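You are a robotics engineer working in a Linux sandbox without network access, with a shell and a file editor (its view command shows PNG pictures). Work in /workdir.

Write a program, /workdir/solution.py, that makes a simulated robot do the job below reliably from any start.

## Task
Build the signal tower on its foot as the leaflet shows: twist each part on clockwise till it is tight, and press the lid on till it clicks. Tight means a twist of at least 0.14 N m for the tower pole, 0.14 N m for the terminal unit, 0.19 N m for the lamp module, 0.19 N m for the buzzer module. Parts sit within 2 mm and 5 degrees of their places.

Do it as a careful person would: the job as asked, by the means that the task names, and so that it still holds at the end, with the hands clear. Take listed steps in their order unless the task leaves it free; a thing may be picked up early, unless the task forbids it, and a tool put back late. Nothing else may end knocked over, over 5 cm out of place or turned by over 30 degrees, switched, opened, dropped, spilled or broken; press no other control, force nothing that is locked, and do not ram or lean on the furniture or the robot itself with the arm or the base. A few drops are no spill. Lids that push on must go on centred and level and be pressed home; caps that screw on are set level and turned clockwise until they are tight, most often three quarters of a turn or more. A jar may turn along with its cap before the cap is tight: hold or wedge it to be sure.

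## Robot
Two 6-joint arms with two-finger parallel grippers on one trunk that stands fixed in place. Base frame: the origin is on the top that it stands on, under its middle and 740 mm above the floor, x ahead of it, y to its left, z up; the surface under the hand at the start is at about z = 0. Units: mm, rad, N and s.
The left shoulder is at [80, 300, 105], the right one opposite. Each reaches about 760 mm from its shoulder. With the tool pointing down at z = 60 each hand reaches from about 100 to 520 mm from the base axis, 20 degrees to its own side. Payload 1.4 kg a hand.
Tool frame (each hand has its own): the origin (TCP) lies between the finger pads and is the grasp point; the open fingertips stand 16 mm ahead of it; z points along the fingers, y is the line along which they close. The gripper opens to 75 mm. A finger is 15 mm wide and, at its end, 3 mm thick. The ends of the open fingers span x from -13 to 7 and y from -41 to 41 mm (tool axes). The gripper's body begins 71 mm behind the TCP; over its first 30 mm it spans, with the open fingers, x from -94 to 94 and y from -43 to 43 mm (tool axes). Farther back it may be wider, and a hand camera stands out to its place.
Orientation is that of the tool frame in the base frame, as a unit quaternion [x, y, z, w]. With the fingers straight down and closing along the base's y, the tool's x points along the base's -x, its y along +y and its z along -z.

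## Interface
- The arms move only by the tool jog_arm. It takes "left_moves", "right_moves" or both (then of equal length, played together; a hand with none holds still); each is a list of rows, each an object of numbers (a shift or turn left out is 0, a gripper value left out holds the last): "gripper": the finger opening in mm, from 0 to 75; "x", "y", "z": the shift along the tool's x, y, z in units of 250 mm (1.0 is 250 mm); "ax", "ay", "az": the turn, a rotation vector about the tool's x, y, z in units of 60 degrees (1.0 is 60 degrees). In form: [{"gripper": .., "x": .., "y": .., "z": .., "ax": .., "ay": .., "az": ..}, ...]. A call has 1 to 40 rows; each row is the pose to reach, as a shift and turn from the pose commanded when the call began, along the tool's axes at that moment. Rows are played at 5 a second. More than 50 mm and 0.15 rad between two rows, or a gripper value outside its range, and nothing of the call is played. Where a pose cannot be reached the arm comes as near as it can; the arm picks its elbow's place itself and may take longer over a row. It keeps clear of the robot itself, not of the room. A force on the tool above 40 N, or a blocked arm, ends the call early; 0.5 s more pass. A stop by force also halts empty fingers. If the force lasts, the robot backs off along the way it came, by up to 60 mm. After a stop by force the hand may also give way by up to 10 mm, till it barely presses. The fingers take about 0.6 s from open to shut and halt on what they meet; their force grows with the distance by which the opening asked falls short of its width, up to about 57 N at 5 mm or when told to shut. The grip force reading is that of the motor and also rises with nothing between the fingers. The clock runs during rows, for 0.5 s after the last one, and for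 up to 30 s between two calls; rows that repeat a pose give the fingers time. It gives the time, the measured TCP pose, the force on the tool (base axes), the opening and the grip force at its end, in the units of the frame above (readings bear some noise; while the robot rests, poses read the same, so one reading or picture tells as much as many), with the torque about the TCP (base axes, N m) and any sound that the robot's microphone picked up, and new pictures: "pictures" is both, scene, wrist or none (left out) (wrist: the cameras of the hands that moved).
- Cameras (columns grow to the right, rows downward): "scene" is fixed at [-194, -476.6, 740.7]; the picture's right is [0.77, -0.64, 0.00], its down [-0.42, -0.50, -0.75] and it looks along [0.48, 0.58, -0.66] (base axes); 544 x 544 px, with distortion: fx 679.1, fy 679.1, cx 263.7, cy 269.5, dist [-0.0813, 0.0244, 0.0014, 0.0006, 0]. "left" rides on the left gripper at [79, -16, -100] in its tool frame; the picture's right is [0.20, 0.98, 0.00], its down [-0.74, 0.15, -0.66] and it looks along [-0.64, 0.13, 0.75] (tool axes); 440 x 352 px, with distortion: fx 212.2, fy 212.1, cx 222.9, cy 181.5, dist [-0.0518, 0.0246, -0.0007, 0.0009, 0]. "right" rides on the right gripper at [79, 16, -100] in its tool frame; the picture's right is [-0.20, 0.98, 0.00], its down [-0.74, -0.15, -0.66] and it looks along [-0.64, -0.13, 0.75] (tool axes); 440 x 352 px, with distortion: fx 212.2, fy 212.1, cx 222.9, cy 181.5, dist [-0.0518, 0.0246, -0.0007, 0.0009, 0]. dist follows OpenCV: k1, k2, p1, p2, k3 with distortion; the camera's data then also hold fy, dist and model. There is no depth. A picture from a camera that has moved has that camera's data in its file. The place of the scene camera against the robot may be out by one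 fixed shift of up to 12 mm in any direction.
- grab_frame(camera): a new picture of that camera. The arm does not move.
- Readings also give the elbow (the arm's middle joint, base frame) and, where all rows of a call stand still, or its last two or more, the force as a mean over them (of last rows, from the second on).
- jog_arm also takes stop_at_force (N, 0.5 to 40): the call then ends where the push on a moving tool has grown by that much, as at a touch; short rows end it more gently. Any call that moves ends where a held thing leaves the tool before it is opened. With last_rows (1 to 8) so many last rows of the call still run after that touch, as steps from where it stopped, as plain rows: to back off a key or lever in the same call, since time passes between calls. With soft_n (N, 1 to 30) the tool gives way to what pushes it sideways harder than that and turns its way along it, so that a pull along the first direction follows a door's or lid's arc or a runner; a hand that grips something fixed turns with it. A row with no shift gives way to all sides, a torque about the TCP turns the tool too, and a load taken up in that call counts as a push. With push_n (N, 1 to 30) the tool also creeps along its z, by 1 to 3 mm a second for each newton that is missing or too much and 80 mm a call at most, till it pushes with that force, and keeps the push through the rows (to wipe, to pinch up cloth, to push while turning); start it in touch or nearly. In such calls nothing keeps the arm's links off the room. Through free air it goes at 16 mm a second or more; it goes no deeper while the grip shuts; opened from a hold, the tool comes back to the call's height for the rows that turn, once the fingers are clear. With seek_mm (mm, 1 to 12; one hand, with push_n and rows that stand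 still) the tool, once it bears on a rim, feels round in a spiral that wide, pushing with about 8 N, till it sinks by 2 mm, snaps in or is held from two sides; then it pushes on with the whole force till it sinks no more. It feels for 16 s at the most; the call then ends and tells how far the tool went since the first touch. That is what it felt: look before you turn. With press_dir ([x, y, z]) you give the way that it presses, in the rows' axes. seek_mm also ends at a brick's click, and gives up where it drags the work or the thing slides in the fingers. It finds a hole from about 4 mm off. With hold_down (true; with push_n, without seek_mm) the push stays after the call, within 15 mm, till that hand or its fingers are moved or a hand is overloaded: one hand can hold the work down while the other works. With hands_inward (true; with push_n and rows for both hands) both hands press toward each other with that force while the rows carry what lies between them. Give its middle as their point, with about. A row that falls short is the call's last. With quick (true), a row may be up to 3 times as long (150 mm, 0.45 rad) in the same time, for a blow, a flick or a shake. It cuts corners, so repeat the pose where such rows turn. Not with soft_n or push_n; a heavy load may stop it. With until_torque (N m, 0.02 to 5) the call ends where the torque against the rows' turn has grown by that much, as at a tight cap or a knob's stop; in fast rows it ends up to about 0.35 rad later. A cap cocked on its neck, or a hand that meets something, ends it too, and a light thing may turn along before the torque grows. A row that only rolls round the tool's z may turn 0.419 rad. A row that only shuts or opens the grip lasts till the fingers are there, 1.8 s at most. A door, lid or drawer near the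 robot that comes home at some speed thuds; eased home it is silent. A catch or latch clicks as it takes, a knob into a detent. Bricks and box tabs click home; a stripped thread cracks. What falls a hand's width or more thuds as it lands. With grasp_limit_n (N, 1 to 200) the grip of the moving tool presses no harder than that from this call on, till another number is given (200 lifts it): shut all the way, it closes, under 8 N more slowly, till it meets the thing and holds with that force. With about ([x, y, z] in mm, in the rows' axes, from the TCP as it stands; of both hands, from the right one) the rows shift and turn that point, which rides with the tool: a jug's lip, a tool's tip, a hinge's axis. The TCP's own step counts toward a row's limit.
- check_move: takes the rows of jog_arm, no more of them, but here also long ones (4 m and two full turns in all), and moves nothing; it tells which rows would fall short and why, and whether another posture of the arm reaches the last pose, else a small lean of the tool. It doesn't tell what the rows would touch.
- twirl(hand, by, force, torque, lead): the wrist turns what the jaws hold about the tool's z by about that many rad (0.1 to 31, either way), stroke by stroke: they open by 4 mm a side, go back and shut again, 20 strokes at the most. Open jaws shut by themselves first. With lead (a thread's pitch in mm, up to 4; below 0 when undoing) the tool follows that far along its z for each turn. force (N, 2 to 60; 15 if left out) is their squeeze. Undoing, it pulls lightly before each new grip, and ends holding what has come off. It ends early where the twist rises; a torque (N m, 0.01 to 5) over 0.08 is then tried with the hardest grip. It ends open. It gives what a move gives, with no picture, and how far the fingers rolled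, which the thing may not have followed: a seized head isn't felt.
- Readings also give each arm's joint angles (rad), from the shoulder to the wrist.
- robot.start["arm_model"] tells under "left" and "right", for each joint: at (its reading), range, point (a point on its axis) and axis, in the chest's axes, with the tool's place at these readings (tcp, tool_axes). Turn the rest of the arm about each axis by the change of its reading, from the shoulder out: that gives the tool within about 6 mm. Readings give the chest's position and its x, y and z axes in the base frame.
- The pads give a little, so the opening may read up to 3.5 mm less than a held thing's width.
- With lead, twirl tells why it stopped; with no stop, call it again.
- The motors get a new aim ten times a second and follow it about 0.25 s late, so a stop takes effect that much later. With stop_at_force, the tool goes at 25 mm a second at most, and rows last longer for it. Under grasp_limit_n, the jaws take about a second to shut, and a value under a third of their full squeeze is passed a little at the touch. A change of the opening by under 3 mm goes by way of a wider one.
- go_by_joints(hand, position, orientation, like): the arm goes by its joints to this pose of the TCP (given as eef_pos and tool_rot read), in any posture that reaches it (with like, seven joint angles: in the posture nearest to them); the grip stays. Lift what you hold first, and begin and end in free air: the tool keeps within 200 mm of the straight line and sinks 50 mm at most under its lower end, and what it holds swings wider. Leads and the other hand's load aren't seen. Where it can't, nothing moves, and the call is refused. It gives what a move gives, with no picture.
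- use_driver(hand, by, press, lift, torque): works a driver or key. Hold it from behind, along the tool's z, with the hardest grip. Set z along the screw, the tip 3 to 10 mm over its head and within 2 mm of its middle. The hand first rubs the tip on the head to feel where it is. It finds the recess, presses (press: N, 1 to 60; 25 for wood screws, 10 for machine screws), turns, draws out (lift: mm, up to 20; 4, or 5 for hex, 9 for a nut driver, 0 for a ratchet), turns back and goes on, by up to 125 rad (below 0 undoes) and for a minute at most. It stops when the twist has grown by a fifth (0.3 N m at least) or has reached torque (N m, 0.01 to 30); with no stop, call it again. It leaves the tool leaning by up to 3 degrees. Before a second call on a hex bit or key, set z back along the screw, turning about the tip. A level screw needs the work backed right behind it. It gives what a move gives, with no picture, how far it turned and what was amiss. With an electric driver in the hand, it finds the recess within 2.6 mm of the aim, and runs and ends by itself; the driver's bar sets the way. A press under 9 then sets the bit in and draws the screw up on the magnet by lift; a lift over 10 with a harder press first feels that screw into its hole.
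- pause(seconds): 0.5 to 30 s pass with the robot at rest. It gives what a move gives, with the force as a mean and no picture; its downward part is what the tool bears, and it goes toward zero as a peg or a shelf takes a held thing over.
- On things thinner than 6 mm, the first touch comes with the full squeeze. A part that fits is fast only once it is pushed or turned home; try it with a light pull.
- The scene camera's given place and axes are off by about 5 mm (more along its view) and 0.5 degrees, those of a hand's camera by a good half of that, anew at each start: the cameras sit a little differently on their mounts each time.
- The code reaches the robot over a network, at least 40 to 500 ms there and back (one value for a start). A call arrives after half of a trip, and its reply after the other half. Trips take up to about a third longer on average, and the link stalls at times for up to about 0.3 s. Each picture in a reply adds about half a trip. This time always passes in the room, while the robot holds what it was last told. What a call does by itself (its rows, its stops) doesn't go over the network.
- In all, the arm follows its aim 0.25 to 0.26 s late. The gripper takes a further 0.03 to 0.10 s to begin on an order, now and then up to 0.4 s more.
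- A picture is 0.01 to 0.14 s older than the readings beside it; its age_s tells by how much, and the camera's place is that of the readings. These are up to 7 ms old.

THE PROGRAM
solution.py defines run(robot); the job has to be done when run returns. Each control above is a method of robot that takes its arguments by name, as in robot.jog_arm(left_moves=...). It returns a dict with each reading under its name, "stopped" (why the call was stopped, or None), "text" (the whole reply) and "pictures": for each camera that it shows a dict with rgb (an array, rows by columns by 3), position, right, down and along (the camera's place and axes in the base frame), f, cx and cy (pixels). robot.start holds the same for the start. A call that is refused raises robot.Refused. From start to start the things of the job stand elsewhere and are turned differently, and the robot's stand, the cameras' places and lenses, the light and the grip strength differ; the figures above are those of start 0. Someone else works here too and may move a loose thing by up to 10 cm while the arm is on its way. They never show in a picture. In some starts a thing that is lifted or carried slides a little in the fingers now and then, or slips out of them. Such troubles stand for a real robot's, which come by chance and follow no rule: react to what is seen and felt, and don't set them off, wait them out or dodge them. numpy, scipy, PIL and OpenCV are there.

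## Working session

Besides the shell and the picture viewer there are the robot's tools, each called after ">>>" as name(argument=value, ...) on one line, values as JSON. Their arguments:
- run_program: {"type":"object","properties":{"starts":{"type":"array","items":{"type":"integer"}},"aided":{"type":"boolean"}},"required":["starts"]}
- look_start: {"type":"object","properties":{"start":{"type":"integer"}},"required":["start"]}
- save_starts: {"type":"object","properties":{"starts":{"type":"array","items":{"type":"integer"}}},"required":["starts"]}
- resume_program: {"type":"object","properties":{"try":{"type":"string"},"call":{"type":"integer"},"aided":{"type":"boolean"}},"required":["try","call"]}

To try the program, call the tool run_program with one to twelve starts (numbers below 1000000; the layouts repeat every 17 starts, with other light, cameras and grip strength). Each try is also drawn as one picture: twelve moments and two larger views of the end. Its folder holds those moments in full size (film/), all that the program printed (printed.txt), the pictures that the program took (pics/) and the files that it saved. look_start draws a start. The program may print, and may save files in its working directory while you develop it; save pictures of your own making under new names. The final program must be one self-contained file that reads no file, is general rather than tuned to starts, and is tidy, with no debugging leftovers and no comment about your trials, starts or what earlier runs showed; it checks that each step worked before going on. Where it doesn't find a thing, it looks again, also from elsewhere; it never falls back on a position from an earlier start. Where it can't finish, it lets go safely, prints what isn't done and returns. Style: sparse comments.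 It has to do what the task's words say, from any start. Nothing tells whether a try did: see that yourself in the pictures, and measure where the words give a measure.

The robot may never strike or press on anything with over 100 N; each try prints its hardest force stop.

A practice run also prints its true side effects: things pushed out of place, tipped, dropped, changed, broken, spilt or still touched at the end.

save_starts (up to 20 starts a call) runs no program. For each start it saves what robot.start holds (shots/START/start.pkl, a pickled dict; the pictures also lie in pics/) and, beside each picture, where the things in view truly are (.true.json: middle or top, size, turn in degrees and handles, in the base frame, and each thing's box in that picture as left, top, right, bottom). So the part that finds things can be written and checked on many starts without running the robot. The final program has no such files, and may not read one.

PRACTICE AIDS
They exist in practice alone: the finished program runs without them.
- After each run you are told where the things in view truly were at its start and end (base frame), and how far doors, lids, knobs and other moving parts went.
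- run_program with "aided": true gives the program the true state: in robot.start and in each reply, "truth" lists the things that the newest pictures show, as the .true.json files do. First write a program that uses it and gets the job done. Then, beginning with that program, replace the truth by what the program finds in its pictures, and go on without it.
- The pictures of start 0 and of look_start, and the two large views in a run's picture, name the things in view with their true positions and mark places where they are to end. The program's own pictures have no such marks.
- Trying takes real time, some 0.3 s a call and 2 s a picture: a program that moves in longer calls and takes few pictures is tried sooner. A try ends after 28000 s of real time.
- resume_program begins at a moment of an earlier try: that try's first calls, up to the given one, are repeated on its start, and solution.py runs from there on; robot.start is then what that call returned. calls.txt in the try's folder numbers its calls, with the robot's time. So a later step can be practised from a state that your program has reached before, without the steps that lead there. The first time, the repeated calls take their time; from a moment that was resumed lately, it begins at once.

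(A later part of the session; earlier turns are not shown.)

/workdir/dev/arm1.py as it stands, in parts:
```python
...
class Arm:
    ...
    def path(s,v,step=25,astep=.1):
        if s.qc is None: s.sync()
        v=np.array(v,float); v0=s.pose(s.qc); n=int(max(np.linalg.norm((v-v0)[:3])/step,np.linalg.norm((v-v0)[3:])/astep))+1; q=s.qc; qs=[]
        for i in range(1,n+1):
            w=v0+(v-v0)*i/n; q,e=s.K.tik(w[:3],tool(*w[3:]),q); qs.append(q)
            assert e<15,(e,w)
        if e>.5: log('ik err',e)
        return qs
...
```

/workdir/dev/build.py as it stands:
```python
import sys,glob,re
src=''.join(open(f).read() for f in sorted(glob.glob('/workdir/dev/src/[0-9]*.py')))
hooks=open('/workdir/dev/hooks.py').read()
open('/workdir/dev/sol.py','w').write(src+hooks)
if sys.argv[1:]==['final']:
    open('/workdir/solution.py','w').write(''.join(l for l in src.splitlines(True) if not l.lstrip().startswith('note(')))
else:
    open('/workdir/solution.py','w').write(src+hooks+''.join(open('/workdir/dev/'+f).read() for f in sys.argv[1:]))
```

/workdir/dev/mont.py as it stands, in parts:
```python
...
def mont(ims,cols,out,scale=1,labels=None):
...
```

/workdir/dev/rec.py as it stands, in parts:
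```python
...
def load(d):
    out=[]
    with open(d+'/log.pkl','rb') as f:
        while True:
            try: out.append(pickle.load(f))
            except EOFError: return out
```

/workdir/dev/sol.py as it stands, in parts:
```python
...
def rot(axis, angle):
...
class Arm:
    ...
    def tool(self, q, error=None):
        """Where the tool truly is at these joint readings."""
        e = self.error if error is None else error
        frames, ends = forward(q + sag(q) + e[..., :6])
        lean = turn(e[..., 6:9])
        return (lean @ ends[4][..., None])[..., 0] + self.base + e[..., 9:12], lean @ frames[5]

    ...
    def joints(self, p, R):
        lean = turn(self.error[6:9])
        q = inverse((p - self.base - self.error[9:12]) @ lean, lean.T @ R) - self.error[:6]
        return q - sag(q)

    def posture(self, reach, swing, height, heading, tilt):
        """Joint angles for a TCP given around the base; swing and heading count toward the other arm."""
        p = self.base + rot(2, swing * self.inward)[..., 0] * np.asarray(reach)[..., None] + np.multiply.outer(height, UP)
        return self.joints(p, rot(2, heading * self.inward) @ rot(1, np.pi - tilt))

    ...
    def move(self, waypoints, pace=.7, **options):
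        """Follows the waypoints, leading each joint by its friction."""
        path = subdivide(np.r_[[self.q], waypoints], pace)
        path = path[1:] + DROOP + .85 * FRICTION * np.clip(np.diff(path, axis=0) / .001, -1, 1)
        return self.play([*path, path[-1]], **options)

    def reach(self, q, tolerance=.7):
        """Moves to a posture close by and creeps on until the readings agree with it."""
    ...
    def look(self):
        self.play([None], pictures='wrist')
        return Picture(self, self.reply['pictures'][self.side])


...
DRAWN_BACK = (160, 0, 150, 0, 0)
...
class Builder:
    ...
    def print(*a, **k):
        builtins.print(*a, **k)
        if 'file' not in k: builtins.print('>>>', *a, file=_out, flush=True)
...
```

```bash
cd /workdir; cat dev/src/3_table.py; cat dev/src/4_job.py; ls dev; ls
```

```text
# ---- The table ----

CELL = 6
CELLS = GRID[::2, ::2]
ROBOT_STRIP = 140


def crowding(room):
    """The cost of passing this near to something."""
    return np.exp((14 - np.maximum(room, -10)) / 5) + 10 * np.maximum(-10 - room, 0)


class Table:
    """What is known of the table: the loose parts, the tower, and a height map of everything else."""

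    def __init__(self, arms):
        self.arms = arms
        self.fixed = [Thing([(45, 0, 90, None)], [0, 0, 0]), Thing([(28, 0, 600, None)], [-15, 0, 0])]
        self.fixed += [Thing([(65, 0, 150, None)], arm.base) for arm in arms]
        self.known, self.places, self.sightings = {}, {}, []
        self.heights = np.full(CELLS.shape[:2], 400.)
        self.random = np.random.default_rng(0)

    def things(self, but=None):
        return self.fixed + [thing for name, thing in self.known.items() if name != but]

    def calibrate(self, pictures):
        calibrate(self.arms, self.places, self.sightings)
        for picture in pictures:
            picture.aim()

    def learn(self, pictures):
        """From the first pictures: the table's colour, the errors of the arms, the things and the height map."""
        points = GRID[60:150:3, 110:-110:3]
        for arm in self.arms:
            seen = [p.sample(p.project(points))[p.in_view(points)] for p in pictures if p.arm is arm]
            arm.table_colour = np.log(np.median(np.concatenate(seen), 0) + 12)
        for name in CUES:
            if 'lamp' in name:
                self.spot_lamp(pictures, name)
        self.calibrate(pictures)
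        self.refine(pictures, 10)
        for name in CUES:
            thing = name not in self.places and search(pictures, name, self.things())
            if thing:
                self.known[name], self.places[name] = thing, thing.origin
        self.refine(pictures, 8)
        self.refine(pictures, 3)
        self.chart(pictures)

    def spot_lamp(self, pictures, name):
        """Lamps show in single pictures, so they can be found before the arms are calibrated."""
        hits = []
        for picture in pictures:
            for point, _ in candidates([picture], name, 2, self.fixed):
                score, thing = picture.match(Thing(SHAPES[name], point), 10, .25 * norm(point - picture.eye))
                sighting = score > .4 and picture.measure(thing, shift=20, lean=.05)
                if sighting:
                    hits.append((point, score, sighting))
        if hits:
            points, scores, sightings = zip(*hits)
            points = np.array(points)
            near = norm(points - points[:, None]) < 110
            group = near[(near @ scores).argmax()]
            self.places[name] = points[group].mean(0)
            self.sightings += [(name, sighting) for sighting, member in zip(sightings, group) if member]

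    def refine(self, pictures, reach):
        self.known = {name: Thing(SHAPES[name], place) for name, place in self.places.items()}
        self.sightings = []
        for picture in pictures:
            for name, thing in self.known.items():
                score, guess = picture.match(thing, reach, others=self.things(name))
                sighting = score > .25 and picture.measure(guess, self.things(name))
                if sighting:
                    self.sightings.append((name, sighting))
        self.calibrate(pictures)
        self.known = {name: Thing(SHAPES[name], place) for name, place in self.places.items()}

    def chart(self, pictures):
        """A point is free if a camera sees bare table through it; so is all above it."""
        for picture in pictures:
            bare = likeness(np.log(picture.image + 12) - picture.arm.table_colour)[..., -1].astype(np.float32)
            bare = cv2.morphologyEx(cv2.blur(bare, (3, 3)), cv2.MORPH_OPEN, np.ones((17, 17)))
            for z in range(0, 200, 15):
                points = CELLS + z * UP
                free = picture.in_view(points) & (picture.sample(picture.project(points), bare) > .5)
                free &= unit(points - picture.eye)[..., 2] < -.25
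                self.heights[free] = np.minimum(self.heights[free], z)
        self.heights[CELLS[..., 0] < ROBOT_STRIP] = 0
        for thing in self.known.values():
            self.heights[norm((CELLS - thing.middle)[..., :2]) < thing.radius + 14] = 0
        solid = np.arange(0, 460, CELL) < ndimage.grey_opening(self.heights, 3)[..., None]
        self.field = CELL * (ndimage.distance_transform_edt(~solid) - ndimage.distance_transform_edt(solid)).astype(np.float32)

    def distance(self, points, but=None):
        cells = np.clip(((points - CELLS[0, 0]) / CELL).round().astype(int), 0, np.array(self.field.shape) - 1)
        return np.min([self.field[tuple(np.moveaxis(cells, -1, 0))]] + [t.distance(points) for t in self.things(but)], 0)

    def room(self, arm, q, gap, but=None, load=None):
        """How far these postures keep from things, table, joint stops and the other arm at its rest."""
        room = 150 * np.minimum(q - LOWER, UPPER - q).min(-1)
        valid = room > 0
        if valid.any():
            centres, radii = arm.balls(q[valid], gap, load)
            other = self.arms[arm is self.arms[0]]
            others, sizes = other.balls(other.posture(*REST), 75)
            to_other = (cdist(centres.reshape(-1, 3), others) - sizes).min(1).reshape(centres.shape[:2]) - 20
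            clear = np.minimum(self.distance(centres, but), to_other) - radii
            room[valid] = np.min([room[valid] * 1.5, clear.min(1), 3 * (centres[..., 2] - radii).min(1)], 0)
        return room

    def route(self, arm, goal, gap):
        """Waypoints to a posture, found by bending the direct way until it has room."""
        best = np.linspace(arm.q, goal, 4)
        ends = self.room(arm, best[[0, -1]], gap, load=arm.held)
        along = np.linspace(0, 1, 14)[:, None, None]
        for spread in (0, .45, .45, .3, .3, .2, .2, .12, .12, .06):
            trials = np.tile(best, (120 if spread else 1, 1, 1))
            noise = self.random.normal(0, spread, (len(trials) - 1, 3, 6))
            trials[1:, 1:3] = np.clip(trials[1:, 1:3] + .7 * (noise[:, :1] + noise[:, 1:]), LOWER + .1, UPPER - .1)
            steps = np.diff(trials, axis=1)
            room = self.room(arm, trials[:, None, :-1] + along * steps[:, None], gap, load=arm.held)
            cost = (norm(steps) * (1 + 3 * crowding(room - 8).mean(1))).sum(1) + crowding(room.min((1, 2)))
            best, least = trials[cost.argmin()], room[cost.argmin()].min()
            if least > 24:
                break
        note('route', spread, least.round(1), ends.round(1))
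        if least < min(4, ends.min() - 3):
            raise Mishap('there is no free way')
        return best[1:]

    def free_spots(self, but, count=8):
        points = GRID[75:170:5, 90:-90:5].reshape(-1, 3)
        merit = np.minimum(self.distance(points + 15 * UP, but), 110) - .1 * norm(points - [260, 0, 0])
        spots = []
        while len(spots) < count and merit.max() > 30:
            spots.append(points[merit.argmax()])
            merit[norm(points - spots[-1]) < 80] = -np.inf
        return spots


# ---- The job ----

# In the leaflet's order: height of the seat, way down and turn until home, torque asked for, and the
# height on the part that is gripped, this far beyond the TCP.
Part = namedtuple('Part', 'seat travel twist torque hold deep')
PARTS = {
    'pole': Part(14.4, 4.5, 6 * np.pi, .14, 36, 0),
    'terminal unit': Part(64.4, 4.5, 6 * np.pi, .14, 28, 0),
    'green lamp': Part(100.6, 2, np.pi / 2, .19, 22, 0),
    'amber lamp': Part(136.7, 2, np.pi / 2, .19, 22, 0),
    'red lamp': Part(172.8, 2, np.pi / 2, .19, 22, 0),
    'buzzer': Part(208.9, 2, np.pi / 2, .19, 22, 0),
    'lid': Part(245.2, 1.3, 0, 0, 4.5, 15),
}
# Postures as reach, swing, height, heading and tilt.
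DRAWN_BACK = (160, 0, 150, 0, 0)
REST = (150, -.4, 150, -.4, .15)
SURVEY = [(150, .2, 150, -.45, 0), (150, .3, 150, .45, 0), (170, .9, 150, 1.45, 0), (280, .9, 150, 1.7, 0), (300, .8, 140, .8, .3),
          (280, .8, 150, -.2, 0), (250, .5, 190, .6, .55), (200, .5, 190, 1.5, .45)]
SEARCH_POINTS = [(x, y, 0) for x in (330, 140) for y in (0, 180, -180)] + [(x, y, 0) for y in (400, -400) for x in (350, 130)]
TILTS = np.arange(-.56, 1.2, .14)
ABOVE, HOVER, PRESS = 55, 42, 6
ATTEMPTS = 5

Hold = namedtuple('Hold', 'cost arm tilt spin last', defaults=[None])


def grip_on(name, tilt):
    """A part in tool axes, as held by a hand that is tilted forward from the part's axis."""
    part = PARTS[name]
    axis = -np.array([np.sin(tilt), 0, np.cos(tilt)])
    return Thing(SHAPES[name], [-3 + .7 * part.deep * np.sin(tilt), 0, part.deep] - part.hold * axis, axis)


def width(name):
    return 2 * Thing(SHAPES[name], UP).radius


def opening(name):
    return width(name) + 22


class Builder:
    def __init__(self, robot):
        self.robot = robot
        self.arms = [Arm(robot, side) for side in ('left', 'right')]
        self.table = Table(self.arms)
        self.known = None
        self.last_seen = {}
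        self.seated = False
        self.done = []

    def survey(self):
        for arm in self.arms:
            arm.move([arm.posture(*DRAWN_BACK)])
        pictures = []
        for arm in self.arms:
            for view in SURVEY:
                arm.move([arm.posture(*view)], 1)
                pictures.append(arm.look())
            arm.move([arm.posture(*DRAWN_BACK), arm.posture(*REST)], 1)
        self.table.learn(pictures)
        self.known = self.table.known
        note('known', {n: t.origin[:2].round().tolist() for n, t in self.known.items()})

    def travel(self, arm, goal, fingers=None):
        if arm is not self.arm:
            self.rest()
            self.arm = arm
        arm.move(self.table.route(arm, goal, max(arm.gap, fingers or 0)), fingers=fingers)

    def rest(self):
        self.travel(self.arm, self.arm.posture(*REST))

    def views(self, point):
        """Two pictures of a place, from different sides."""
        arm = min(self.arms, key=lambda a: norm(a.base - point) - 100 * (a is self.arm))
        q = arm.posture(*self.table.random.uniform([140, -.9, 110, -1.8, -.2], [420, 1.5, 220, 2.2, .6], (2500, 5)).T)
        q = q[self.table.room(arm, q, 75) > 25]
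        eye, axes = arm.camera(q)
        ray = unit(point - eye)
        cost = 3 * norm(ray - unit(axes @ [0, -.3, 1])) + ray[:, 2] + abs(norm(point - eye) - 280) / 200
        pictures = []
        for _ in range(2):
            self.travel(arm, q[cost.argmin()], 75)
            pictures.append(arm.look())
            cost += 3 * ramp(norm(eye - pictures[-1].eye), 220, 60)
        return pictures

    def find(self, name):
        pictures = []
        for point in [self.last_seen[name]] * (name in self.last_seen) + SEARCH_POINTS:
            pictures += self.views(np.array(point))
            thing = search(pictures, name, self.table.things())
            if thing:
                self.known[name] = thing
                self.table.chart(pictures)
                return
        raise Mishap(f'the {name} is nowhere to be seen')

    def lose(self, name, where, why):
        self.known.pop(name, None)
        self.last_seen[name] = where * [1, 1, 0]
        raise Mishap(why)

    def seat(self, name):
        return Thing(SHAPES[name], self.known['foot'].origin + PARTS[name].seat * UP)

    def best_pick(self, name, thing, arm, tilt, grip=None):
        spins = np.arange(-np.pi, np.pi, .1)
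        q = arm.holding(grip or grip_on(name, tilt), thing, spins[:, None], [0, 25, ABOVE])
        room = self.table.room(arm, q, opening(name), name).min(1)
        cost = np.where(room > 3, crowding(room) + .2 * (q[:, 0, 4:] ** 2).sum(1) + .5 * tilt ** 2 * (tilt < 0), np.inf)
        return Hold(cost.min(), arm, tilt, spins[cost.argmin()])

    def best_arc(self, name, arm, tilt):
        """The run of headings over which the hand can best turn a part on the tower."""
        seat, twist = self.seat(name), PARTS[name].twist
        bearing = seat.origin - arm.base
        spins = np.arctan2(bearing[1], bearing[0]) + np.arange(-2.4, 2.4, .06)
        q = arm.holding(grip_on(name, tilt), seat, spins[:, None], [0, HOVER])
        room = self.table.room(arm, q, opening(name), 'foot').min(1)
        options = [Hold(np.inf, arm, tilt, 0)]
        for least in (25, 19, 14, 9, 5):
            runs, count = ndimage.label(room > least)
            for run in (spins[runs == i + 1] for i in range(count)):
                span = min(run[-1] - run[0], 1.3 * twist)
                if span >= min(.6, twist):
                    cost = crowding(least) + (.4 * twist + 1) / max(span, 1e-3) * (twist > 0) + 5 * max(tilt - .8, 0)
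                    options.append(Hold(cost, arm, tilt, run.mean() + span / 2, run.mean() - span / 2))
        return min(options, key=lambda hold: hold.cost)

    def plan(self, name, shake):
        """How to pick a part up, and where to take it: to the tower or, for another grip, to a free spot."""
        ways = [(arm, tilt) for arm in self.arms for tilt in TILTS]
        picks = [self.best_pick(name, self.known[name], *way) for way in ways]
        arcs = [self.best_arc(name, *way) for way in ways]
        pick_cost = np.array([hold.cost for hold in picks]) + shake * self.table.random.random(len(ways))
        arc_cost = np.array([hold.cost for hold in arcs])
        i = (pick_cost + arc_cost).argmin()
        options = [(pick_cost[i] + arc_cost[i], picks[i], arcs[i], None)]
        if options[0][0] > pick_cost.min() + arc_cost.min() + 4 or np.isinf(options[0][0]):
            for point in self.table.free_spots(name):
                spot = Thing(SHAPES[name], point)
                puts = [self.best_pick(name, spot, *way) for way in ways]
                put_cost = np.array([hold.cost for hold in puts])
                i = (pick_cost + put_cost).argmin()
                options.append((pick_cost[i] + put_cost[i] + (put_cost + arc_cost).min() + 3, picks[i], puts[i], spot))
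        cost, pick, place, spot = min(options, key=lambda option: option[0])
        note('plan', name, round(cost, 1), pick.arm.side, np.round([pick.tilt, pick.cost, pick.spin], 2), np.round([place.cost, place.spin, place.last or 0], 2), spot and spot.origin)
        if np.isinf(cost):
            raise Mishap('no hand can take it there')
        return pick, place, spot

    def locate(self, name, reach):
        """Measures a loose part from close by."""
        picture, thing, others = self.arm.look(), self.known[name], self.table.things(name)
        _, guess = picture.match(thing, reach, others=others, plane=UP)
        score, guess = picture.match(guess, 2, others=others)
        sighting = score > .25 and picture.measure(guess, others, 1.5, .01)
        note('locate', name, round(float(score), 2), sighting and (sighting.fitted.origin - thing.origin).round(1))
        if not sighting:
            self.lose(name, thing.middle, 'it is not where it was')
        self.known[name] = Thing(thing.shape, sighting.fitted.origin, thing.axis)
        return norm(self.known[name].origin - thing.origin)

    def pick(self, name, hold):
        arm, grip = hold.arm, grip_on(name, hold.tilt)
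        self.travel(arm, arm.holding(grip, self.known[name], hold.spin, ABOVE), opening(name))
        if self.locate(name, 24) > 8:
            raise Mishap('it has been moved')
        arm.move(arm.holding(grip, self.known[name], hold.spin, [ABOVE - 5, 30, 8]), .5)
        if self.locate(name, 8) > 6:
            raise Mishap('it has been moved')
        arm.reach(arm.holding(grip, self.known[name], hold.spin), 1)
        arm.grip(0, 12)
        arm.grip(0)
        if abs(arm.gap - width(name) + 1) > 3.5:
            self.lose(name, self.known[name].middle, 'the fingers missed it')
        arm.held = self.known.pop(name).within(*arm.tool(arm.q))
        arm.held = arm.held.shifted([0, -arm.held.middle[1], 0])
        self.follow(name, arm.look())
        arm.move(arm.holding(grip, grip.out_of(*arm.tool(arm.q)), hold.spin, [15, ABOVE]), .5)

    def follow(self, name, picture):
        """Keeps track of how the part sits in the fingers."""
        expected = self.arm.held.out_of(*picture.tool)
        _, slid = picture.match(expected.shifted(-12 * expected.axis), 18, plane=picture.tool[1][:, 1])
        fits = [picture.measure(expected, (), 1, .012), picture.measure(slid, (), 1.5, .02)]
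        slide = slid.origin - expected.origin
        doubt = .06 + .01 * max(norm(slide[:2]) + .5 * slide[2], 0)
        scores = [picture.score(fit.fitted) - bias if fit else 0 for fit, bias in zip(fits, (0, doubt))]
        part = max(scores) > .2 and fits[np.argmax(scores)].fitted
        note('follow', name, np.round(scores, 2), (slid.origin - expected.origin).round(1), part and (part.middle - expected.middle).round(1), part and np.degrees(part.axis - expected.axis).round(1), self.arm.gap)
        if not part:
            raise Mishap('it has slid in the fingers')
        self.arm.held = part.within(*picture.tool)

    def sight_seat(self, name, picture, part, learn=False):
        """Where this picture shows the part's seat on the tower."""
        tower, others = self.known['foot'], [part] + self.table.things('foot')
        score, guess = picture.match(tower, 6 if learn else 3, 5 * learn, others)
        sighting = score > .2 and picture.measure(tower, others, 3 if learn else 1, .006, guess)
        if not sighting:
            raise Mishap('the tower is not to be seen')
        if learn:
            self.table.sightings.append(('foot', sighting))
            self.table.calibrate([picture])
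            self.known['foot'] = Thing(tower.shape, self.table.places['foot'])
        seen = sighting.seen.out_of(picture.eye, picture.axes)
        note('tower', round(float(score), 2), (seen.origin + PARTS[name].seat * seen.axis - self.seat(name).origin).round(1), np.degrees(seen.axis[:2]).round(1), self.known['foot'].origin.round(1))
        return Thing(SHAPES[name], seen.origin + PARTS[name].seat * seen.axis)

    def offset(self, name, learn=False):
        """Gives the seat, and the held part's offset from it and lean."""
        picture = self.arm.look()
        self.follow(name, picture)
        seat = self.sight_seat(name, picture, self.arm.held.out_of(*picture.tool), learn)
        if learn:
            self.follow(name, picture)
        part = self.arm.held.out_of(*picture.tool)
        note('offset', (part.origin - seat.origin).round(1), np.degrees(part.axis[:2]).round(1), truth(self, name))
        return seat, part.origin - seat.origin, norm(part.axis[:2])

    def set_on(self, name, arc):
        arm, part = self.arm, PARTS[name]
        low = self.known['foot'].height - part.seat + 7
        self.travel(arm, arm.holding(arm.held, self.seat(name), arc.spin, HOVER))
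        seat, offset, _ = self.offset(name, True)
        arm.reach(arm.holding(arm.held, seat, arc.spin, low + 10), 2)
        seat, _, _ = self.offset(name, True)
        for nudge in ([0, 0, 0], [0, 0, 0], [1.5, 0, 0], [-1.5, 0, 0], [0, 1.5, 0], [0, -1.5, 0]):
            for _ in range(3):
                arm.reach(arm.holding(arm.held, seat.shifted(nudge), arc.spin, low))
                seat, offset, lean = self.offset(name)
                if norm((offset - nudge)[:2]) < 1.2 and lean < .02:
                    break
            arm.move(arm.holding(arm.held, seat.shifted(nudge), arc.spin, [part.travel + 2, part.travel - 3]), .1)
            seat, offset, lean = self.offset(name)
            if offset[2] < part.travel + 1.8 and norm(offset[:2]) < 3 and lean < .05:
                return seat
        raise Mishap('it does not go on')

    def put_down(self, name, spot, spin):
        arm = self.arm
        self.travel(arm, arm.holding(arm.held, spot, spin, ABOVE))
        self.follow(name, arm.look())
        arm.reach(arm.holding(arm.held, spot, spin, 5), 1)
        arm.move([arm.holding(arm.held, spot, spin, -3)], .1)
        grip, arm.held, self.known[name] = arm.held, None, spot
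        self.release(name)
        arm.move(arm.holding(grip, spot, spin, [20, ABOVE]), .5)

    def release(self, name):
        self.arm.play([self.arm.q])
        self.arm.grip(opening(name))

    def take_hold(self, name, seat, grip, arc, lift, force):
        """Lets go of the part on the tower and grips it anew at the start of the arc."""
        arm = self.arm
        self.release(name)
        y = arm.tool(arm.q)[1][:, 1]
        middle = (arc.spin + arc.last) / 2
        spin = middle + wrap(np.arctan2(-y[0], y[1]) - middle)
        arm.move(arm.holding(grip, seat, np.linspace(spin, arc.spin, 12), lift), 1)
        arm.reach(arm.holding(grip, seat, arc.spin, lift), 1.4)
        arm.grip(0, force)
        if abs(arm.gap - width(name)) > 4:
            self.seated = False
            self.lose(name, seat.origin, 'it is not on the tower')

    def twist(self, name, seat, grip, arc):
        """Turns a seated part clockwise, stroke by stroke, until it is tight."""
        arm, part = self.arm, PARTS[name]
        clutch, tight = 1600 / width(name), 2 * part.torque + .1
        arm.grip(0, clutch)
        turned, spin = 0, arc.spin
        while turned < part.twist + 8:
            if spin < arc.last + .12:
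                self.take_hold(name, seat, grip, arc, part.travel * ramp(turned, part.twist, 0), clutch)
                spin = arc.spin
            quick = turned < part.twist - .6
            spins = np.arange(spin, max(arc.last, spin + turned + .4 - part.twist) if quick else arc.last, -.05)
            path = arm.holding(grip, seat, spins, part.travel * ramp(turned + spin - spins, part.twist, 0) - PRESS)
            firm = arm.move(path[1::2] if quick else path, .8 if quick else .3, until_torque=tight - .1)
            reached = spins[norm((path - arm.q) * [1, 0, 0, 1, 1, 1]).argmin()]
            note('stroke', firm, 'T', arm.torque, 'F', arm.reply[arm.side + '_force'], round(turned + spin - reached, 2), arm.gap, truth(self, name))
            if arm.torque > tight + .15:
                return reached
            if firm or arm.torque > tight - .15:
                for reached in reached - np.arange(.04, .25, .03):
                    arm.move([arm.holding(grip, seat, reached, -PRESS / 2)], .3)
                    note('  step', 'T', arm.torque, 'F', arm.reply[arm.side + '_force'], round(turned + spin - reached, 2), arm.gap, truth(self, name))
                    if arm.torque > tight:
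                        return reached
            turned, spin = turned + max(spin - reached, .1), reached
        raise Mishap('it does not get tight')

    def press(self, name, seat, grip, arc):
        arm = self.arm
        for depth in range(6, 40, 5):
            if 'snap' in arm.heard or 'click' in arm.heard:
                break
            arm.move([arm.holding(grip, seat, arc.spin, -depth)], .1)
            note('press', depth, arm.heard, arm.reply[arm.side + '_force'], truth(self, name))
        else:
            raise Mishap('it does not click')
        return arc.spin

    def check_seated(self, name):
        picture = self.arm.look()
        seat = self.sight_seat(name, picture, self.seat(name))
        score, guess = picture.match(seat, 5)
        sighting = score > .2 and picture.measure(seat, (), 2, .01, guess)
        note('on tower', name, round(float(score), 2), sighting and (sighting.fitted.origin - seat.origin).round(1), truth(self, name))
        if not sighting or (sighting.fitted.origin - seat.origin)[2] > 3.5:
            raise Mishap('it does not sit right on the tower')

    def fetch(self, name, shake):
        """Picks a part up with a grip that suits the tower; gives the arc for that grip."""
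        for _ in range(5):
            if name not in self.known:
                self.find(name)
            pick, place, spot = self.plan(name, shake)
            self.pick(name, pick)
            if not spot:
                return place
            self.put_down(name, spot, place.spin)
        raise Mishap('no grip suits the tower')

    def mount(self, name, shake):
        part = PARTS[name]
        if self.seated:
            arcs = [self.best_arc(name, arm, tilt) for arm in self.arms for tilt in TILTS]
            arc = min(arcs, key=lambda hold: hold.cost + shake * self.table.random.random())
            self.travel(arc.arm, arc.arm.holding(grip_on(name, arc.tilt), self.seat(name), arc.spin, HOVER), opening(name))
            seat, grip = self.sight_seat(name, self.arm.look(), self.seat(name), True), None
        else:
            arc = self.fetch(name, shake)
            self.arm.heard = ''
            seat = self.set_on(name, arc)
            grip, self.arm.held, self.seated = self.arm.held, None, True
        proper = grip_on(name, arc.tilt)
        if not grip or norm(grip.middle - proper.middle) > 4.5 or norm(grip.axis - proper.axis) > .1:
            grip = proper
            self.take_hold(name, seat, grip, arc, part.travel, 15)
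        spin = (self.twist if part.twist else self.press)(name, seat, grip, arc)
        self.release(name)
        self.check_seated(name)
        self.arm.move(self.arm.holding(grip, seat, spin, [15, HOVER]), .5)
        rings = [(r, low + part.seat, high + part.seat, look) for r, low, high, look in SHAPES[name]]
        self.known['foot'] = Thing(self.known['foot'].shape[:-1] + rings, self.known['foot'].origin)
        self.seated = False

    def get_clear(self, name):
        """After a mishap: lets go of a part on the tower, backs off, and puts a carried part down."""
        arm = self.arm
        p, R = arm.tool(arm.q)
        if arm.held and abs(arm.gap - width(name)) > 4:
            self.last_seen[name], arm.held = p * [1, 1, 0], None
        if not arm.held:
            self.release(name)
        if self.seated or self.table.room(arm, arm.q[None], arm.gap, load=arm.held)[0] < 15:
            ways = arm.joints(p + HOVER * unit(np.array([UP, UP - R[:, 2], -R[:, 2]])), np.tile(R, (3, 1, 1)))
            arm.move([ways[self.table.room(arm, ways, arm.gap, load=arm.held).argmax()]], .4)
        if arm.held:
            spots = [Thing(SHAPES[name], point) for point in self.table.free_spots(name)]
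            hold, spot = min(((self.best_pick(name, spot, arm, 0, arm.held), spot) for spot in spots), key=lambda put: put[0].cost)
            self.put_down(name, spot, hold.spin)

    def build(self):
        self.survey()
        for name in CUES:
            if name not in self.known:
                self.find(name)
        for name in PARTS:
            for attempt in range(ATTEMPTS):
                try:
                    if attempt:
                        self.get_clear(name)
                    self.mount(name, attempt)
                    break
                except (Mishap, self.robot.Refused) as mishap:
                    print(f'{name}: {mishap}')
            else:
                return
            self.done.append(name)
        self.rest()


def run(robot):
    builder = Builder(robot)
    builder.build()
    print('Done:', len(builder.done))
__pycache__
all.sh
arm0.py
arm1.py
ba.py
base.py
build.py
cal0.pkl
cal1.pkl
cal6.pkl
cam.py
close1.py
e_chk.py
ex1.py
fit1.py
fit2.py
fit3.py
fits.py
fr1.py
fr2.py
hand1.py
hooks.py
kin.py
layouts.py
leaf0.png
lg.py
m0.png
m1.png
m2.png
model.py
mont.py
o1.py
o2.py
o3.py
off1.py
off2.py
off3.py
off4.py
off5.py
pics.py
prof1.py
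prof2.py
rec.py
see.py
show.sh
sol.py
sph.txt
src
stiff.py
sv1.py
t1.py
t2.py
t3.py
t4.py
t5.py
t6.py
t7.py
t8.py
t9.py
v.png
dev
pics
runs
shots
solution.py
start0
```

```bash
cd /workdir; cat dev/hooks.py; cat dev/o1.py; cat dev/all.sh; cat dev/show.sh; cat dev/lg.py; cat dev/fits.py; cat dev/t5.py; cat dev/t7.py; ls runs | tail -40 | tr '\n' ' '
```

```text
# ---- development hooks ----
import sys, time, pickle, traceback
sys.path.insert(0, '/workdir/dev')
from rec import Rec
np.set_printoptions(suppress=True, linewidth=220, precision=2)
_out, _robot = sys.stdout, None
def note(*a):
    print(f'[{_robot._n if _robot else 0}]', *a, file=_out, flush=True)
def truth(b, name):
    T = b.arm.reply.get('truth') or []
    key = {'pole': 'tower pole', 'lid': 'tower lid', 'buzzer': 'buzzer module'}.get(name, 'lamp module' if 'lamp' in name else name)
    T = [t for t in T if t['name'] == key]
    if not T: return ''
    t = min(T, key=lambda t: norm(t['centre'] - b.arm.tool(b.arm.q)[0]))
    return f"| true {t['centre']} yaw {t['yaw']} tilt {t['tilt']}"
_run = run
def run(robot):
    global _out, _robot, print
    _out, _robot = open('notes.txt', 'w'), Rec(robot)
    import builtins
    def print(*a, **k):
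        builtins.print(*a, **k)
        if 'file' not in k: builtins.print('>>>', *a, file=_out, flush=True)
    _run(_robot)
import copy, os
def _dump(kind, b, name, picture, **k):
    if _robot is None: return
    a = copy.copy(picture.arm); a.robot = a.reply = a.held = None
    p = copy.copy(picture); p.arm = a.__dict__; p.image = None
    T = lambda t: t and (t.shape, t.origin, t.axis)
    with open('fits.pkl', 'ab') as f:
        pickle.dump((kind, _robot._n, name, p.__dict__, {n: T(t) for n, t in k.items()}, {n: T(t) for n, t in b.known.items()}, truth(b, name), b.arm.reply.get('truth')), f)
_follow = Builder.follow
def _f(self, name, picture, *a, **k):
    before = self.arm.held.out_of(*picture.tool)
    try: return _follow(self, name, picture, *a, **k)
    finally: _dump('follow', self, name, picture, before=before, after=self.arm.held and self.arm.held.out_of(*picture.tool))
Builder.follow = _f
_look = Arm.look
def _l(self):
    p = _look(self)
    if getattr(_robot, '_b', None) and _robot._b.known: _dump('look', _robot._b, _robot._b._name, p)
    return p
Arm.look = _l
_mount = Builder.mount
def _m(self, name, *a, **k):
    self._name = name
    if _robot: _robot._b = self
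    return _mount(self, name, *a, **k)
Builder.mount = _m
import sys,glob,time,pickle; sys.path.insert(0,'/workdir/dev')
import sol; from sol import *; from rec import load
class Fake:
    class Refused(Exception): pass
def offline(d,n=16):
    L=load(d); f=Fake(); f.start=L[0][2]; b=Builder(f); pics=[]
    for i,(c,k,r) in enumerate(L):
        for a in b.arms:
            if i and a.side in r.get('pictures',{}) and len(pics)<n: a.read(r); pics.append(Picture(a,r['pictures'][a.side]))
    b.table.learn(pics); b.known=b.table.known
    for a in b.arms: a.q=a.posture(*REST)
    return b,pics
def mapimg(b):
    im=cv2.applyColorMap(np.clip(ndimage.grey_opening(b.table.heights,3)*1.2,0,255).astype(np.uint8),cv2.COLORMAP_BONE); im=cv2.resize(im,None,fx=2,fy=2,interpolation=0)
    for n,t in b.known.items(): c=((t.origin-GRID[0,0])/3).astype(int); cv2.circle(im,(int(c[1]),int(c[0])),int(t.radius/3),(0,0,255))
    return im[::-1,::-1].copy()
if __name__=='__main__':
    for d in sorted(glob.glob('/workdir/runs/'+sys.argv[1])):
        t0=time.time(); print(d); b,pics=offline(d,14); print(time.time()-t0)
        cv2.imwrite('/tmp/map%s.png'%d[-2:],mapimg(b))
        for name in PARTS:
            if name not in b.known: print('MISSING',name); continue
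            try: pick,place,spot=b.plan(name,0)
            except Mishap as m: print(name,m)
            b.known.pop(name); tower,z=b.known['foot'],PARTS[name].seat
            b.known['foot']=Thing(tower.shape[:-1]+[(r,low+z,high+z,look) for r,low,high,look in SHAPES[name]],tower.origin)
        print(time.time()-t0)
export OMP_NUM_THREADS=1 OPENBLAS_NUM_THREADS=1; cd /workdir/dev
(python3 $1 '021*start[12][0-4789]' > /tmp/a.txt 2>&1 &  python3 $1 '021*start2[56]' > /tmp/b.txt 2>&1; python3 $1 '022*' >> /tmp/b.txt 2>&1; wait); cat /tmp/a.txt /tmp/b.txt
# usage: show.sh run-pattern [grep-exclude]
for d in /workdir/runs/$1; do echo "== $d"; grep -vE "${2:-search|route|known|tower 0}" $d/notes.txt | cut -c1-150; done
import sys,glob; sys.path.insert(0,'/workdir/dev')
from rec import load
import numpy as np
L=load(glob.glob('/workdir/runs/'+sys.argv[1])[0]); a,b=int(sys.argv[2]),int(sys.argv[3]); key=sys.argv[4] if len(sys.argv)>4 else None
for i in range(a,min(b+1,len(L))):
    n,k,r=L[i]
    side='left' if 'left_moves' in k or k.get('hand')=='left' else 'right'
    rows=k.get(side+'_moves',[])
    if 'refused' in r: print(i,n,r); continue
    T=[(t['centre'],t['tilt']) for t in r.get('truth',[]) if key and key in t['name']]
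    print(i,n[:3],side[0],len(rows),'t',r['time_s'],r[side+'_eef_pos'],'gap',r[side+'_finger_gap'],'F',np.round(r[side+'_force']).tolist(),r.get('heard') or '',(r['stopped'] or '')[:60],T)
    if 'out of reach' in r['text']: print('    ',[l for l in r['text'].splitlines() if 'reach' in l], np.round(r[side+'_joint angles'],2))
import sys,glob,pickle; sys.path.insert(0,'/workdir/dev')
import sol; from sol import *; from mont import mont
def fits(pat,kind=None):
    for d in sorted(glob.glob('/workdir/runs/'+pat+'/fits.pkl')):
      with open(d,'rb') as f:
        while True:
            try: k,n,name,pd,T,known,tr,TT=pickle.load(f)
            except EOFError: break
            if kind and k!=kind: continue
            p=Picture.__new__(Picture); p.__dict__=pd; a=Arm.__new__(Arm); a.__dict__=pd['arm']; p.arm=a; p.image=p.lens['rgb'].astype(np.float32)
            yield dict(kind=k,n=n,name=name,p=p,known={n:Thing(*t) for n,t in known.items()},truth=tr,TT=TT,run=d.split('/')[-2],**{n:t and Thing(*t) for n,t in T.items()})
def draw(p,things,sc=2,crop=None,cols=((0,255,255),(255,0,255),(255,255,0))):
    im=cv2.resize(p.lens['rgb'][:,:,::-1],None,fx=sc,fy=sc,interpolation=cv2.INTER_CUBIC)
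    for t,c in zip(things,list(cols)+[(0,255,0)]*10):
        if t is None: continue
        for u in p.project(p.edges(t)[0]): cv2.circle(im,tuple(((u+.5)*sc-.5).round().astype(int)),1 if sc>2 else 0,c,-1)
    if crop: im=im[int(crop[0]*sc):int(crop[1]*sc),int(crop[2]*sc):int(crop[3]*sc)]
    return im[::-1,::-1].copy()
if __name__=='__main__':
    want=list(map(int,sys.argv[3:])); F=[f for f in fits(sys.argv[1],sys.argv[2]) if f['n'] in want]
    if sys.argv[2]=='follow': mont([draw(f['p'],[f['after'],None,f['known']['foot']],2.2,(20,260,130,310)) for f in F],4,'/workdir/dev/v.png',1,[f['n'] for f in F])
    else: mont([draw(f['p'],list(f['known'].values()),1.25) for f in F],3,'/workdir/dev/v.png',1,[f['n'] for f in F])
import pickle,numpy as np
np.set_printoptions(precision=2,suppress=True)
CB,CG,CR,CRG,rad,B,R=pickle.load(open('/tmp/col.pkl','rb'))
n=lambda v:np.linalg.norm(v,axis=-1)
def cyl(C,c,r,h):
    a,b=n(C[...,:2]-c)-r,C[...,2]-h
    return np.where((a>0)&(b>0),np.hypot(a,b),np.maximum(a,b))-rad
def parts(C):
    own=cyl(C,[60,300],65,150); own[:,-2:]=999
    return own,cyl(C,[60,-300],65,150),np.minimum(cyl(C,[0,0],45,90),cyl(C,[-15,0],28,600))
for name,C,Q in (('real',CR[::2],R[::2]),('samp',CB,B)):
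    P=parts(C); m=np.array([p.min(1) for p in P]).T
    for i in np.argsort(-m.min(1))[:22]:
        k=m[i].argmin(); j=P[k][i].argmin()
        print(name,m[i].round(),'ball',j,C[i,j].round(),'lowest',(C[i,:,2]-rad).min().round(),Q[i][1])
for C in (CG,CRG):
    P=parts(C); print([np.percentile(p.min(1),[0,.1,1,3,10]).round() for p in P])
import sys,re,collections; sys.path.insert(0,'/workdir/dev')
from fits import *
np.set_printoptions(precision=1,suppress=True)
rows=collections.defaultdict(list)
for d in sorted(sum([glob.glob('/workdir/runs/'+p) for p in sys.argv[1:]],[])):
    run=d.split('/')[-1]; off={}
    for l in open(d+'/notes.txt'):
        m=re.match(r'\[(\d+)\] offset \[([^\]]*)\].*true \[([^\]]*)\].*tilt (\d+)',l)
        if m and int(m.group(4))<20: off[int(m.group(1))]=(np.array(m.group(2).split(),float),np.array(m.group(3).split(','),float))
    F=[f for f in fits(run,'look')]
    tw=[t['centre'] for f in F if f['name']!='pole' for t in f['TT'] if t['name']=='tower pole']
    if not tw: continue
    tw=np.array(tw[-1][:2]); per=collections.defaultdict(list)
    for f in F:
        if f['n'] in off and off[f['n']][0][2]<18:
            o,t=off[f['n']]; u=unit((f['known']['foot'].origin-f['p'].eye)[:2]); e=t[:2]-tw-o[:2]
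            per[f['name']].append([e@u,e@[-u[1],u[0]]])
    for n,v in per.items(): rows[n].append((*np.median(v[:6],0),len(v)))
for n,v in rows.items():
    v=np.array(v); print(n.ljust(14),'u',v[:,0],'\n'+' '*14,'v',v[:,1],'\n'+' '*14,'n',v[:,2].astype(int))
021_start21 021_start22 021_start23 021_start24 021_start25 021_start26 021_start27 021_start28 022_start29 022_start30 022_start31 022_start32 022_start33 023_start0 023_start6 024_start0 025_start0 026_start0 027_start0 028_start2 028_start3 028_start4 028_start5 029_start4 030_start1 030_start10 030_start11 030_start12 030_start13 030_start14 030_start15 030_start16 030_start6 030_start7 030_start8 030_start9 031_start0 032_start10 033_start13 034_start16 
```

View /workdir/start0/pics/000_scene.png

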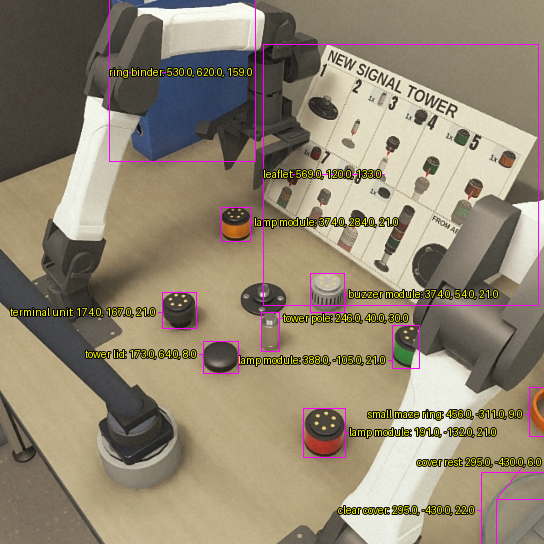

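```bash
cd /workdir; for d in runs/028* runs/030*; do echo "== $d"; grep '>>>' $d/notes.txt | cut -c1-110 | uniq -c | head -7; done; cat dev/rec.py; grep -B6 -A3 -m1 '>>>' runs/030_start1/notes.txt | cut -c1-170
```

```text
== runs/028_start2
      1 >>> red lamp: the arm fell short
      2 >>> buzzer: it has been moved
      1 >>> buzzer: it is not on the tower
      1 >>> buzzer: it has been moved
      1 >>> buzzer: it does not go on
      2 >>> buzzer: the arm fell short
      1 >>> Done: 5
== runs/028_start3
      1 >>> Done: 7
== runs/028_start4
      1 >>> terminal unit: stopped in row 4 (left hand): the held thing left the tool; the commanded pose is now the m
      2 >>> terminal unit: it does not go on
      1 >>> terminal unit: it has been moved
      1 >>> terminal unit: it does not get tight
      1 >>> terminal unit: the tower is not to be seen
      1 >>> terminal unit: the arm fell short
      1 >>> Done: 1
== runs/028_start5
      1 >>> Done: 7
== runs/030_start1
      1 >>> terminal unit: stopped in row 6 (right hand): the held thing left the tool; the commanded pose is now the 
      1 >>> amber lamp: the arm fell short
      5 >>> buzzer: the arm fell short
      1 >>> Done: 5
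== runs/030_start10
      1 >>> pole: no hand can take it there
      4 >>> pole: the arm fell short
      1 >>> Done: 0
== runs/030_start11
      4 >>> buzzer: the arm fell short
      1 >>> Done: 7
== runs/030_start12
      1 >>> Done: 7
== runs/030_start13
      1 >>> terminal unit: it does not go on
      1 >>> terminal unit: the arm fell short
      1 >>> amber lamp: the arm fell short
      1 >>> Done: 7
== runs/030_start14
      2 >>> amber lamp: the arm fell short
      1 >>> Done: 7
== runs/030_start15
      1 >>> terminal unit: it does not go on
      1 >>> buzzer: it has been moved
      1 >>> Done: 7
== runs/030_start16
      3 >>> amber lamp: the arm fell short
      1 >>> buzzer: it does not go on
      4 >>> buzzer: the arm fell short
      1 >>> Done: 5
== runs/030_start6
      5 >>> red lamp: the arm fell short
      1 >>> Done: 4
== runs/030_start7
      4 >>> pole: it is not where it was
      2 >>> lid: the arm fell short
      1 >>> Done: 7
== runs/030_start8
      1 >>> terminal unit: stopped in row 26 (left hand): the arm was blocked (forearm on something outside); the comm
      3 >>> terminal unit: stopped in row 4 (left hand): the arm was blocked (forearm on something outside); the comma
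      1 >>> terminal unit: stopped in row 3 (left hand): the arm was blocked (forearm on something outside); the comma
      1 >>> Done: 1
== runs/030_start9
      1 >>> green lamp: it is not where it was
      5 >>> amber lamp: the arm fell short
      1 >>> Done: 3
import pickle
class Rec:
    """records every call"""
    def __init__(s,robot,name='log.pkl'):
        s._r=robot; s.start=robot.start; s.Refused=robot.Refused; s._f=open(name,'wb'); s._n=0
        pickle.dump(('start',{},dict(robot.start)),s._f); s._f.flush()
    def __getattr__(s,n):
        f=getattr(s._r,n)
        def g(**k):
            s._n+=1
            try: r=f(**k)
            except s.Refused as e:
                pickle.dump((n,k,{'refused':str(e)}),s._f); s._f.flush(); raise
            pickle.dump((n,k,dict(r)),s._f); s._f.flush(); return r
        return g
def load(d):
    out=[]
    with open(d+'/log.pkl','rb') as f:
        while True:
            try: out.append(pickle.load(f))
            except EOFError: return out
[182] stroke False T 0.04 F [-2.5, -1.6, 1.1] 6.02 48.9 | true [300.0, -80.0, 88.0] yaw -41.0 tilt 0
[192] stroke False T 0.08 F [-1.9, -1.6, 1.3] 9.07 48.9 | true [300.0, -80.0, 88.0] yaw 146.0 tilt 0
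[198] stroke False T 0.07 F [-2.2, -0.7, 3.1] 12.12 48.9 | true [300.0, -80.0, 87.0] yaw -27.0 tilt 0
[204] stroke False T 0.09 F [-1.8, -1.7, 1.9] 15.17 48.9 | true [300.0, -80.0, 86.0] yaw 160.0 tilt 0
[210] stroke False T 0.09 F [-1.4, -1.6, 3.2] 18.22 48.9 | true [300.0, -80.0, 86.0] yaw -13.0 tilt 0
[217] stroke False T 0.05 F [3.7, 0.2, 5.5] 18.37 48.9 | true [300.0, -80.0, 86.0] yaw -22.0 tilt 0
>>> terminal unit: stopped in row 6 (right hand): the held thing left the tool; the commanded pose is now the measured one
[224] route 0 25.5 [66.5 25.5]
[226] tower 0.67 [0.2 0.1 1.1] [0.  0.2] [302.7 -81.1   0. ]
[233] stroke True T -0.01 F [0.2, 0.5, 1.2] 0.0 49.1 | true [300.0, -80.0, 85.0] yaw -56.0 tilt 0
```

```bash
cd /workdir; cat > dev/h1.py <<'EOF'

def run(robot):
    L, R = Arm(robot, 'left'), Arm(robot, 'right')
    def face(arm, d, roll, gap_x=230, z=260):
        return arm.joints(np.array([gap_x, -arm.inward * d, z]), rot(2, np.pi / 2 * arm.inward) @ rot(1, np.pi / 2) @ rot(2, roll))
    for arm in (L, R):
        arm.move([arm.posture(*DRAWN_BACK)])
    for rl, rr in ((np.pi / 4, np.pi / 4), (0, np.pi / 2)):
        try:
            L.move([face(L, 60, rl)], fingers=50); R.move([face(R, 100, rr)], fingers=72)
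            L.reach(face(L, 0, rl))
            for d in (60, 40, 30, 20, 10, 0, -10, -20):
                R.move([face(R, d, rr)], .3)
                print(rl, rr, d, R.q, R.tool(R.q)[0], L.tool(L.q)[0], R.reply['right_force'])
                if d in (20, -10): robot.grab_frame(camera='scene'); R.look()
        except Exception as e:
            print(d, repr(e), R.reply['text'][:500])
        R.move([face(R, 100, rr)], .5)
EOF
python3 dev/build.py h1.py; cd dev; python3 -c "
from sol import *
import pickle
s=pickle.load(open('/workdir/shots/0/start.pkl','rb'))
class F: start=s
for side in ('left','right'):
  arm=Arm(F,side)
  for roll in (0,np.pi/4,np.pi/2):
    print(arm.joints(np.array([230, 0, 260]), rot(2, np.pi / 2 * arm.inward) @ rot(1, np.pi / 2) @ rot(2, roll)))
"
```

```text
[-0.67 -0.51  2.44 -0.37  0.9  -0.  ]
[-0.77 -0.62  2.53 -0.36  0.8   0.79]
[-0.81 -0.64  2.67 -0.48  0.76  1.57]
[ 0.67 -0.51  2.44 -0.37 -0.9   0.  ]
[ 0.59 -0.39  2.42 -0.48 -0.98  0.79]
[ 0.56 -0.29  2.49 -0.64 -1.01  1.57]
```

>>> run_program(starts=[0], aided=true)

```text
start 0: the program ran to its end; ended at 63 s after 48 calls; force stops 0; side effects: none; picture: runs/035_start0/film.png
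truly, at the start (base frame, mm): tower pole middle [246.0, 40.0, 30.0], turned 21.0 degrees; terminal unit middle [174.0, 167.0, 21.0], turned 10.0 degrees; lamp module middle [388.0, -105.0, 21.0], turned -7.0 degrees; lamp module middle [374.0, 284.0, 21.0], turned -103.0 degrees; lamp module middle [191.0, -132.0, 21.0], turned 40.0 degrees; buzzer module middle [374.0, 54.0, 21.0], turned -136.0 degrees; tower lid middle [173.0, 64.0, 8.0], turned 167.0 degrees; small maze ring middle [456.0, -311.0, 9.0], turned -30.0 degrees; brass nut middle [445.0, -450.0, 8.0], turned -90.0 degrees; clear cover middle [295.0, -430.0, 22.0], turned -70.0 degrees; cover rest middle [295.0, -430.0, 6.0], turned -90.0 degrees; leaflet middle [569.0, 120.0, 133.0], turned -90.0 degrees; ring binder middle [530.0, 620.0, 159.0], turned -90.0 degrees; leaflet middle [591.0, -680.0, 133.0], turned -90.0 degrees
truly, at the end (base frame, mm): tower pole middle [246.0, 40.0, 30.0], turned 21.0 degrees; terminal unit middle [174.0, 167.0, 21.0], turned 10.0 degrees; lamp module middle [388.0, -105.0, 21.0], turned -7.0 degrees; lamp module middle [374.0, 284.0, 21.0], turned -103.0 degrees; buzzer module middle [374.0, 54.0, 21.0], turned -136.0 degrees; tower lid middle [173.0, 64.0, 8.0], turned 167.0 degrees; leaflet middle [569.0, 120.0, 133.0], turned -90.0 degrees; small maze ring middle [456.0, -311.0, 9.0], turned -30.0 degrees; clear cover middle [295.0, -430.0, 22.0], turned -70.0 degrees; cover rest middle [295.0, -430.0, 6.0], turned -90.0 degrees
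0.7853981633974483 0.7853981633974483 60 [ 0.35 -0.51  2.49 -0.42 -1.22  0.79] [229.97 -60.34 256.78] [229.    -0.81 259.43] [-3.3, -2.3, -1.5]
0.7853981633974483 0.7853981633974483 40 [ 0.44 -0.47  2.48 -0.44 -1.14  0.79] [229.35 -40.23 255.69] [229.    -0.81 259.43] [-3.1, -2.7, -2.7]
0.7853981633974483 0.7853981633974483 30 [ 0.48 -0.45  2.47 -0.45 -1.09  0.78] [229.06 -29.62 256.08] [229.    -0.81 259.43] [-2.0, -3.2, -2.1]
0.7853981633974483 0.7853981633974483 20 [ 0.52 -0.44  2.46 -0.45 -1.05  0.79] [228.77 -20.3  256.69] [229.    -0.81 259.43] [-2.9, -3.2, -2.1]
0.7853981633974483 0.7853981633974483 10 [ 0.55 -0.41  2.44 -0.47 -1.02  0.79] [228.75  -9.9  255.59] [229.    -0.81 259.43] [-1.5, -2.7, -1.8]
0.7853981633974483 0.7853981633974483 0 [ 0.59 -0.39  2.43 -0.48 -0.98  0.79] [228.56  -0.39 256.01] [229.    -0.81 259.43] [-2.4, -3.0, -1.5]
0.7853981633974483 0.7853981633974483 -10 [ 0.6  -0.37  2.42 -0.47 -0.94  0.79] [234.05   5.6  254.11] [229.    -0.81 259.43] [-3.0, -8.8, -2.1]
0.7853981633974483 0.7853981633974483 -20 [ 0.62 -0.34  2.41 -0.48 -0.89  0.79] [241.72  12.67 250.46] [229.    -0.81 259.43] [-3.0, -14.9, -2.2]
0 1.5707963267948966 60 [ 0.33 -0.41  2.57 -0.59 -1.24  1.57] [228.96 -59.91 258.85] [229.34  -0.32 258.54] [-3.2, -2.4, -2.3]
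0 1.5707963267948966 40 [ 0.41 -0.38  2.55 -0.6  -1.16  1.57] [229.06 -40.38 258.09] [229.34  -0.32 258.54] [-2.9, -2.0, -2.0]
0 1.5707963267948966 30 [ 0.45 -0.36  2.53 -0.6  -1.12  1.57] [228.97 -30.37 257.9 ] [229.34  -0.32 258.54] [-2.3, -2.7, -1.6]
0 1.5707963267948966 20 [ 0.48 -0.34  2.52 -0.61 -1.09  1.57] [229.97 -21.06 257.42] [229.34  -0.32 258.54] [-3.1, -3.9, -1.7]
0 1.5707963267948966 10 [ 0.52 -0.32  2.51 -0.62 -1.05  1.57] [229.48 -11.34 258.63] [229.34  -0.32 258.54] [-1.4, -3.4, -1.6]
0 1.5707963267948966 0 [ 0.56 -0.29  2.5  -0.64 -1.01  1.57] [228.67  -1.13 257.55] [229.34  -0.32 258.54] [-3.2, -3.6, -1.7]
0 1.5707963267948966 -10 [ 0.59 -0.27  2.48 -0.64 -0.98  1.57] [229.58   8.69 257.36] [229.34  -0.32 258.54] [-3.6, -2.9, -0.2]
0 1.5707963267948966 -20 [ 0.62 -0.25  2.46 -0.66 -0.94  1.57] [229.    19.42 259.33] [229.34  -0.32 258.54] [-2.8, -2.9, -1.0]
```

```bash
cd /workdir; ls runs/035_start0/pics | head -30; cat dev/mont.py; rm -f dev/v.png; python3 -c "
import sys,glob,cv2; sys.path.insert(0,'dev')
from mont import mont
F=sorted(glob.glob('runs/035_start0/pics/*.png'))+sorted(glob.glob('runs/035_start0/pics/*.jpg'))
F=[f for f in F if '000' not in f]
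mont([cv2.resize(cv2.imread(f),(440,400)) for f in F],4,'dev/v.png',1,[f[-14:] for f in F])"
```

```text
000_left.json
000_left.png
000_right.json
000_right.png
000_scene.json
000_scene.png
023_scene.json
023_scene.png
024_right.json
024_right.png
028_scene.json
028_scene.png
029_right.json
029_right.png
048_scene.json
048_scene.png
049_right.json
049_right.png
053_scene.json
053_scene.png
054_right.json
054_right.png
import cv2,numpy as np,sys,glob
def mont(ims,cols,out,scale=1,labels=None):
    h=max(i.shape[0] for i in ims); w=max(i.shape[1] for i in ims)
    rows=(len(ims)+cols-1)//cols
    M=np.zeros((rows*h,cols*w,3),np.uint8)
    for k,i in enumerate(ims):
        y,x=k//cols*h,k%cols*w
        M[y:y+i.shape[0],x:x+i.shape[1]]=i
        if labels: cv2.putText(M,str(labels[k]),(x+3,y+int(14/scale)),0,0.5/scale,(0,0,255),max(1,int(1/scale)))
    if scale!=1: M=cv2.resize(M,None,fx=scale,fy=scale,interpolation=cv2.INTER_AREA if scale<1 else cv2.INTER_CUBIC)
    cv2.imwrite(out,M)
if __name__=='__main__':
    fs=sys.argv[3:]
    mont([cv2.imread(f) for f in fs],int(sys.argv[1]),'/workdir/dev/v.png',float(sys.argv[2]),[f.split('/')[-1][:-4] for f in fs])
```

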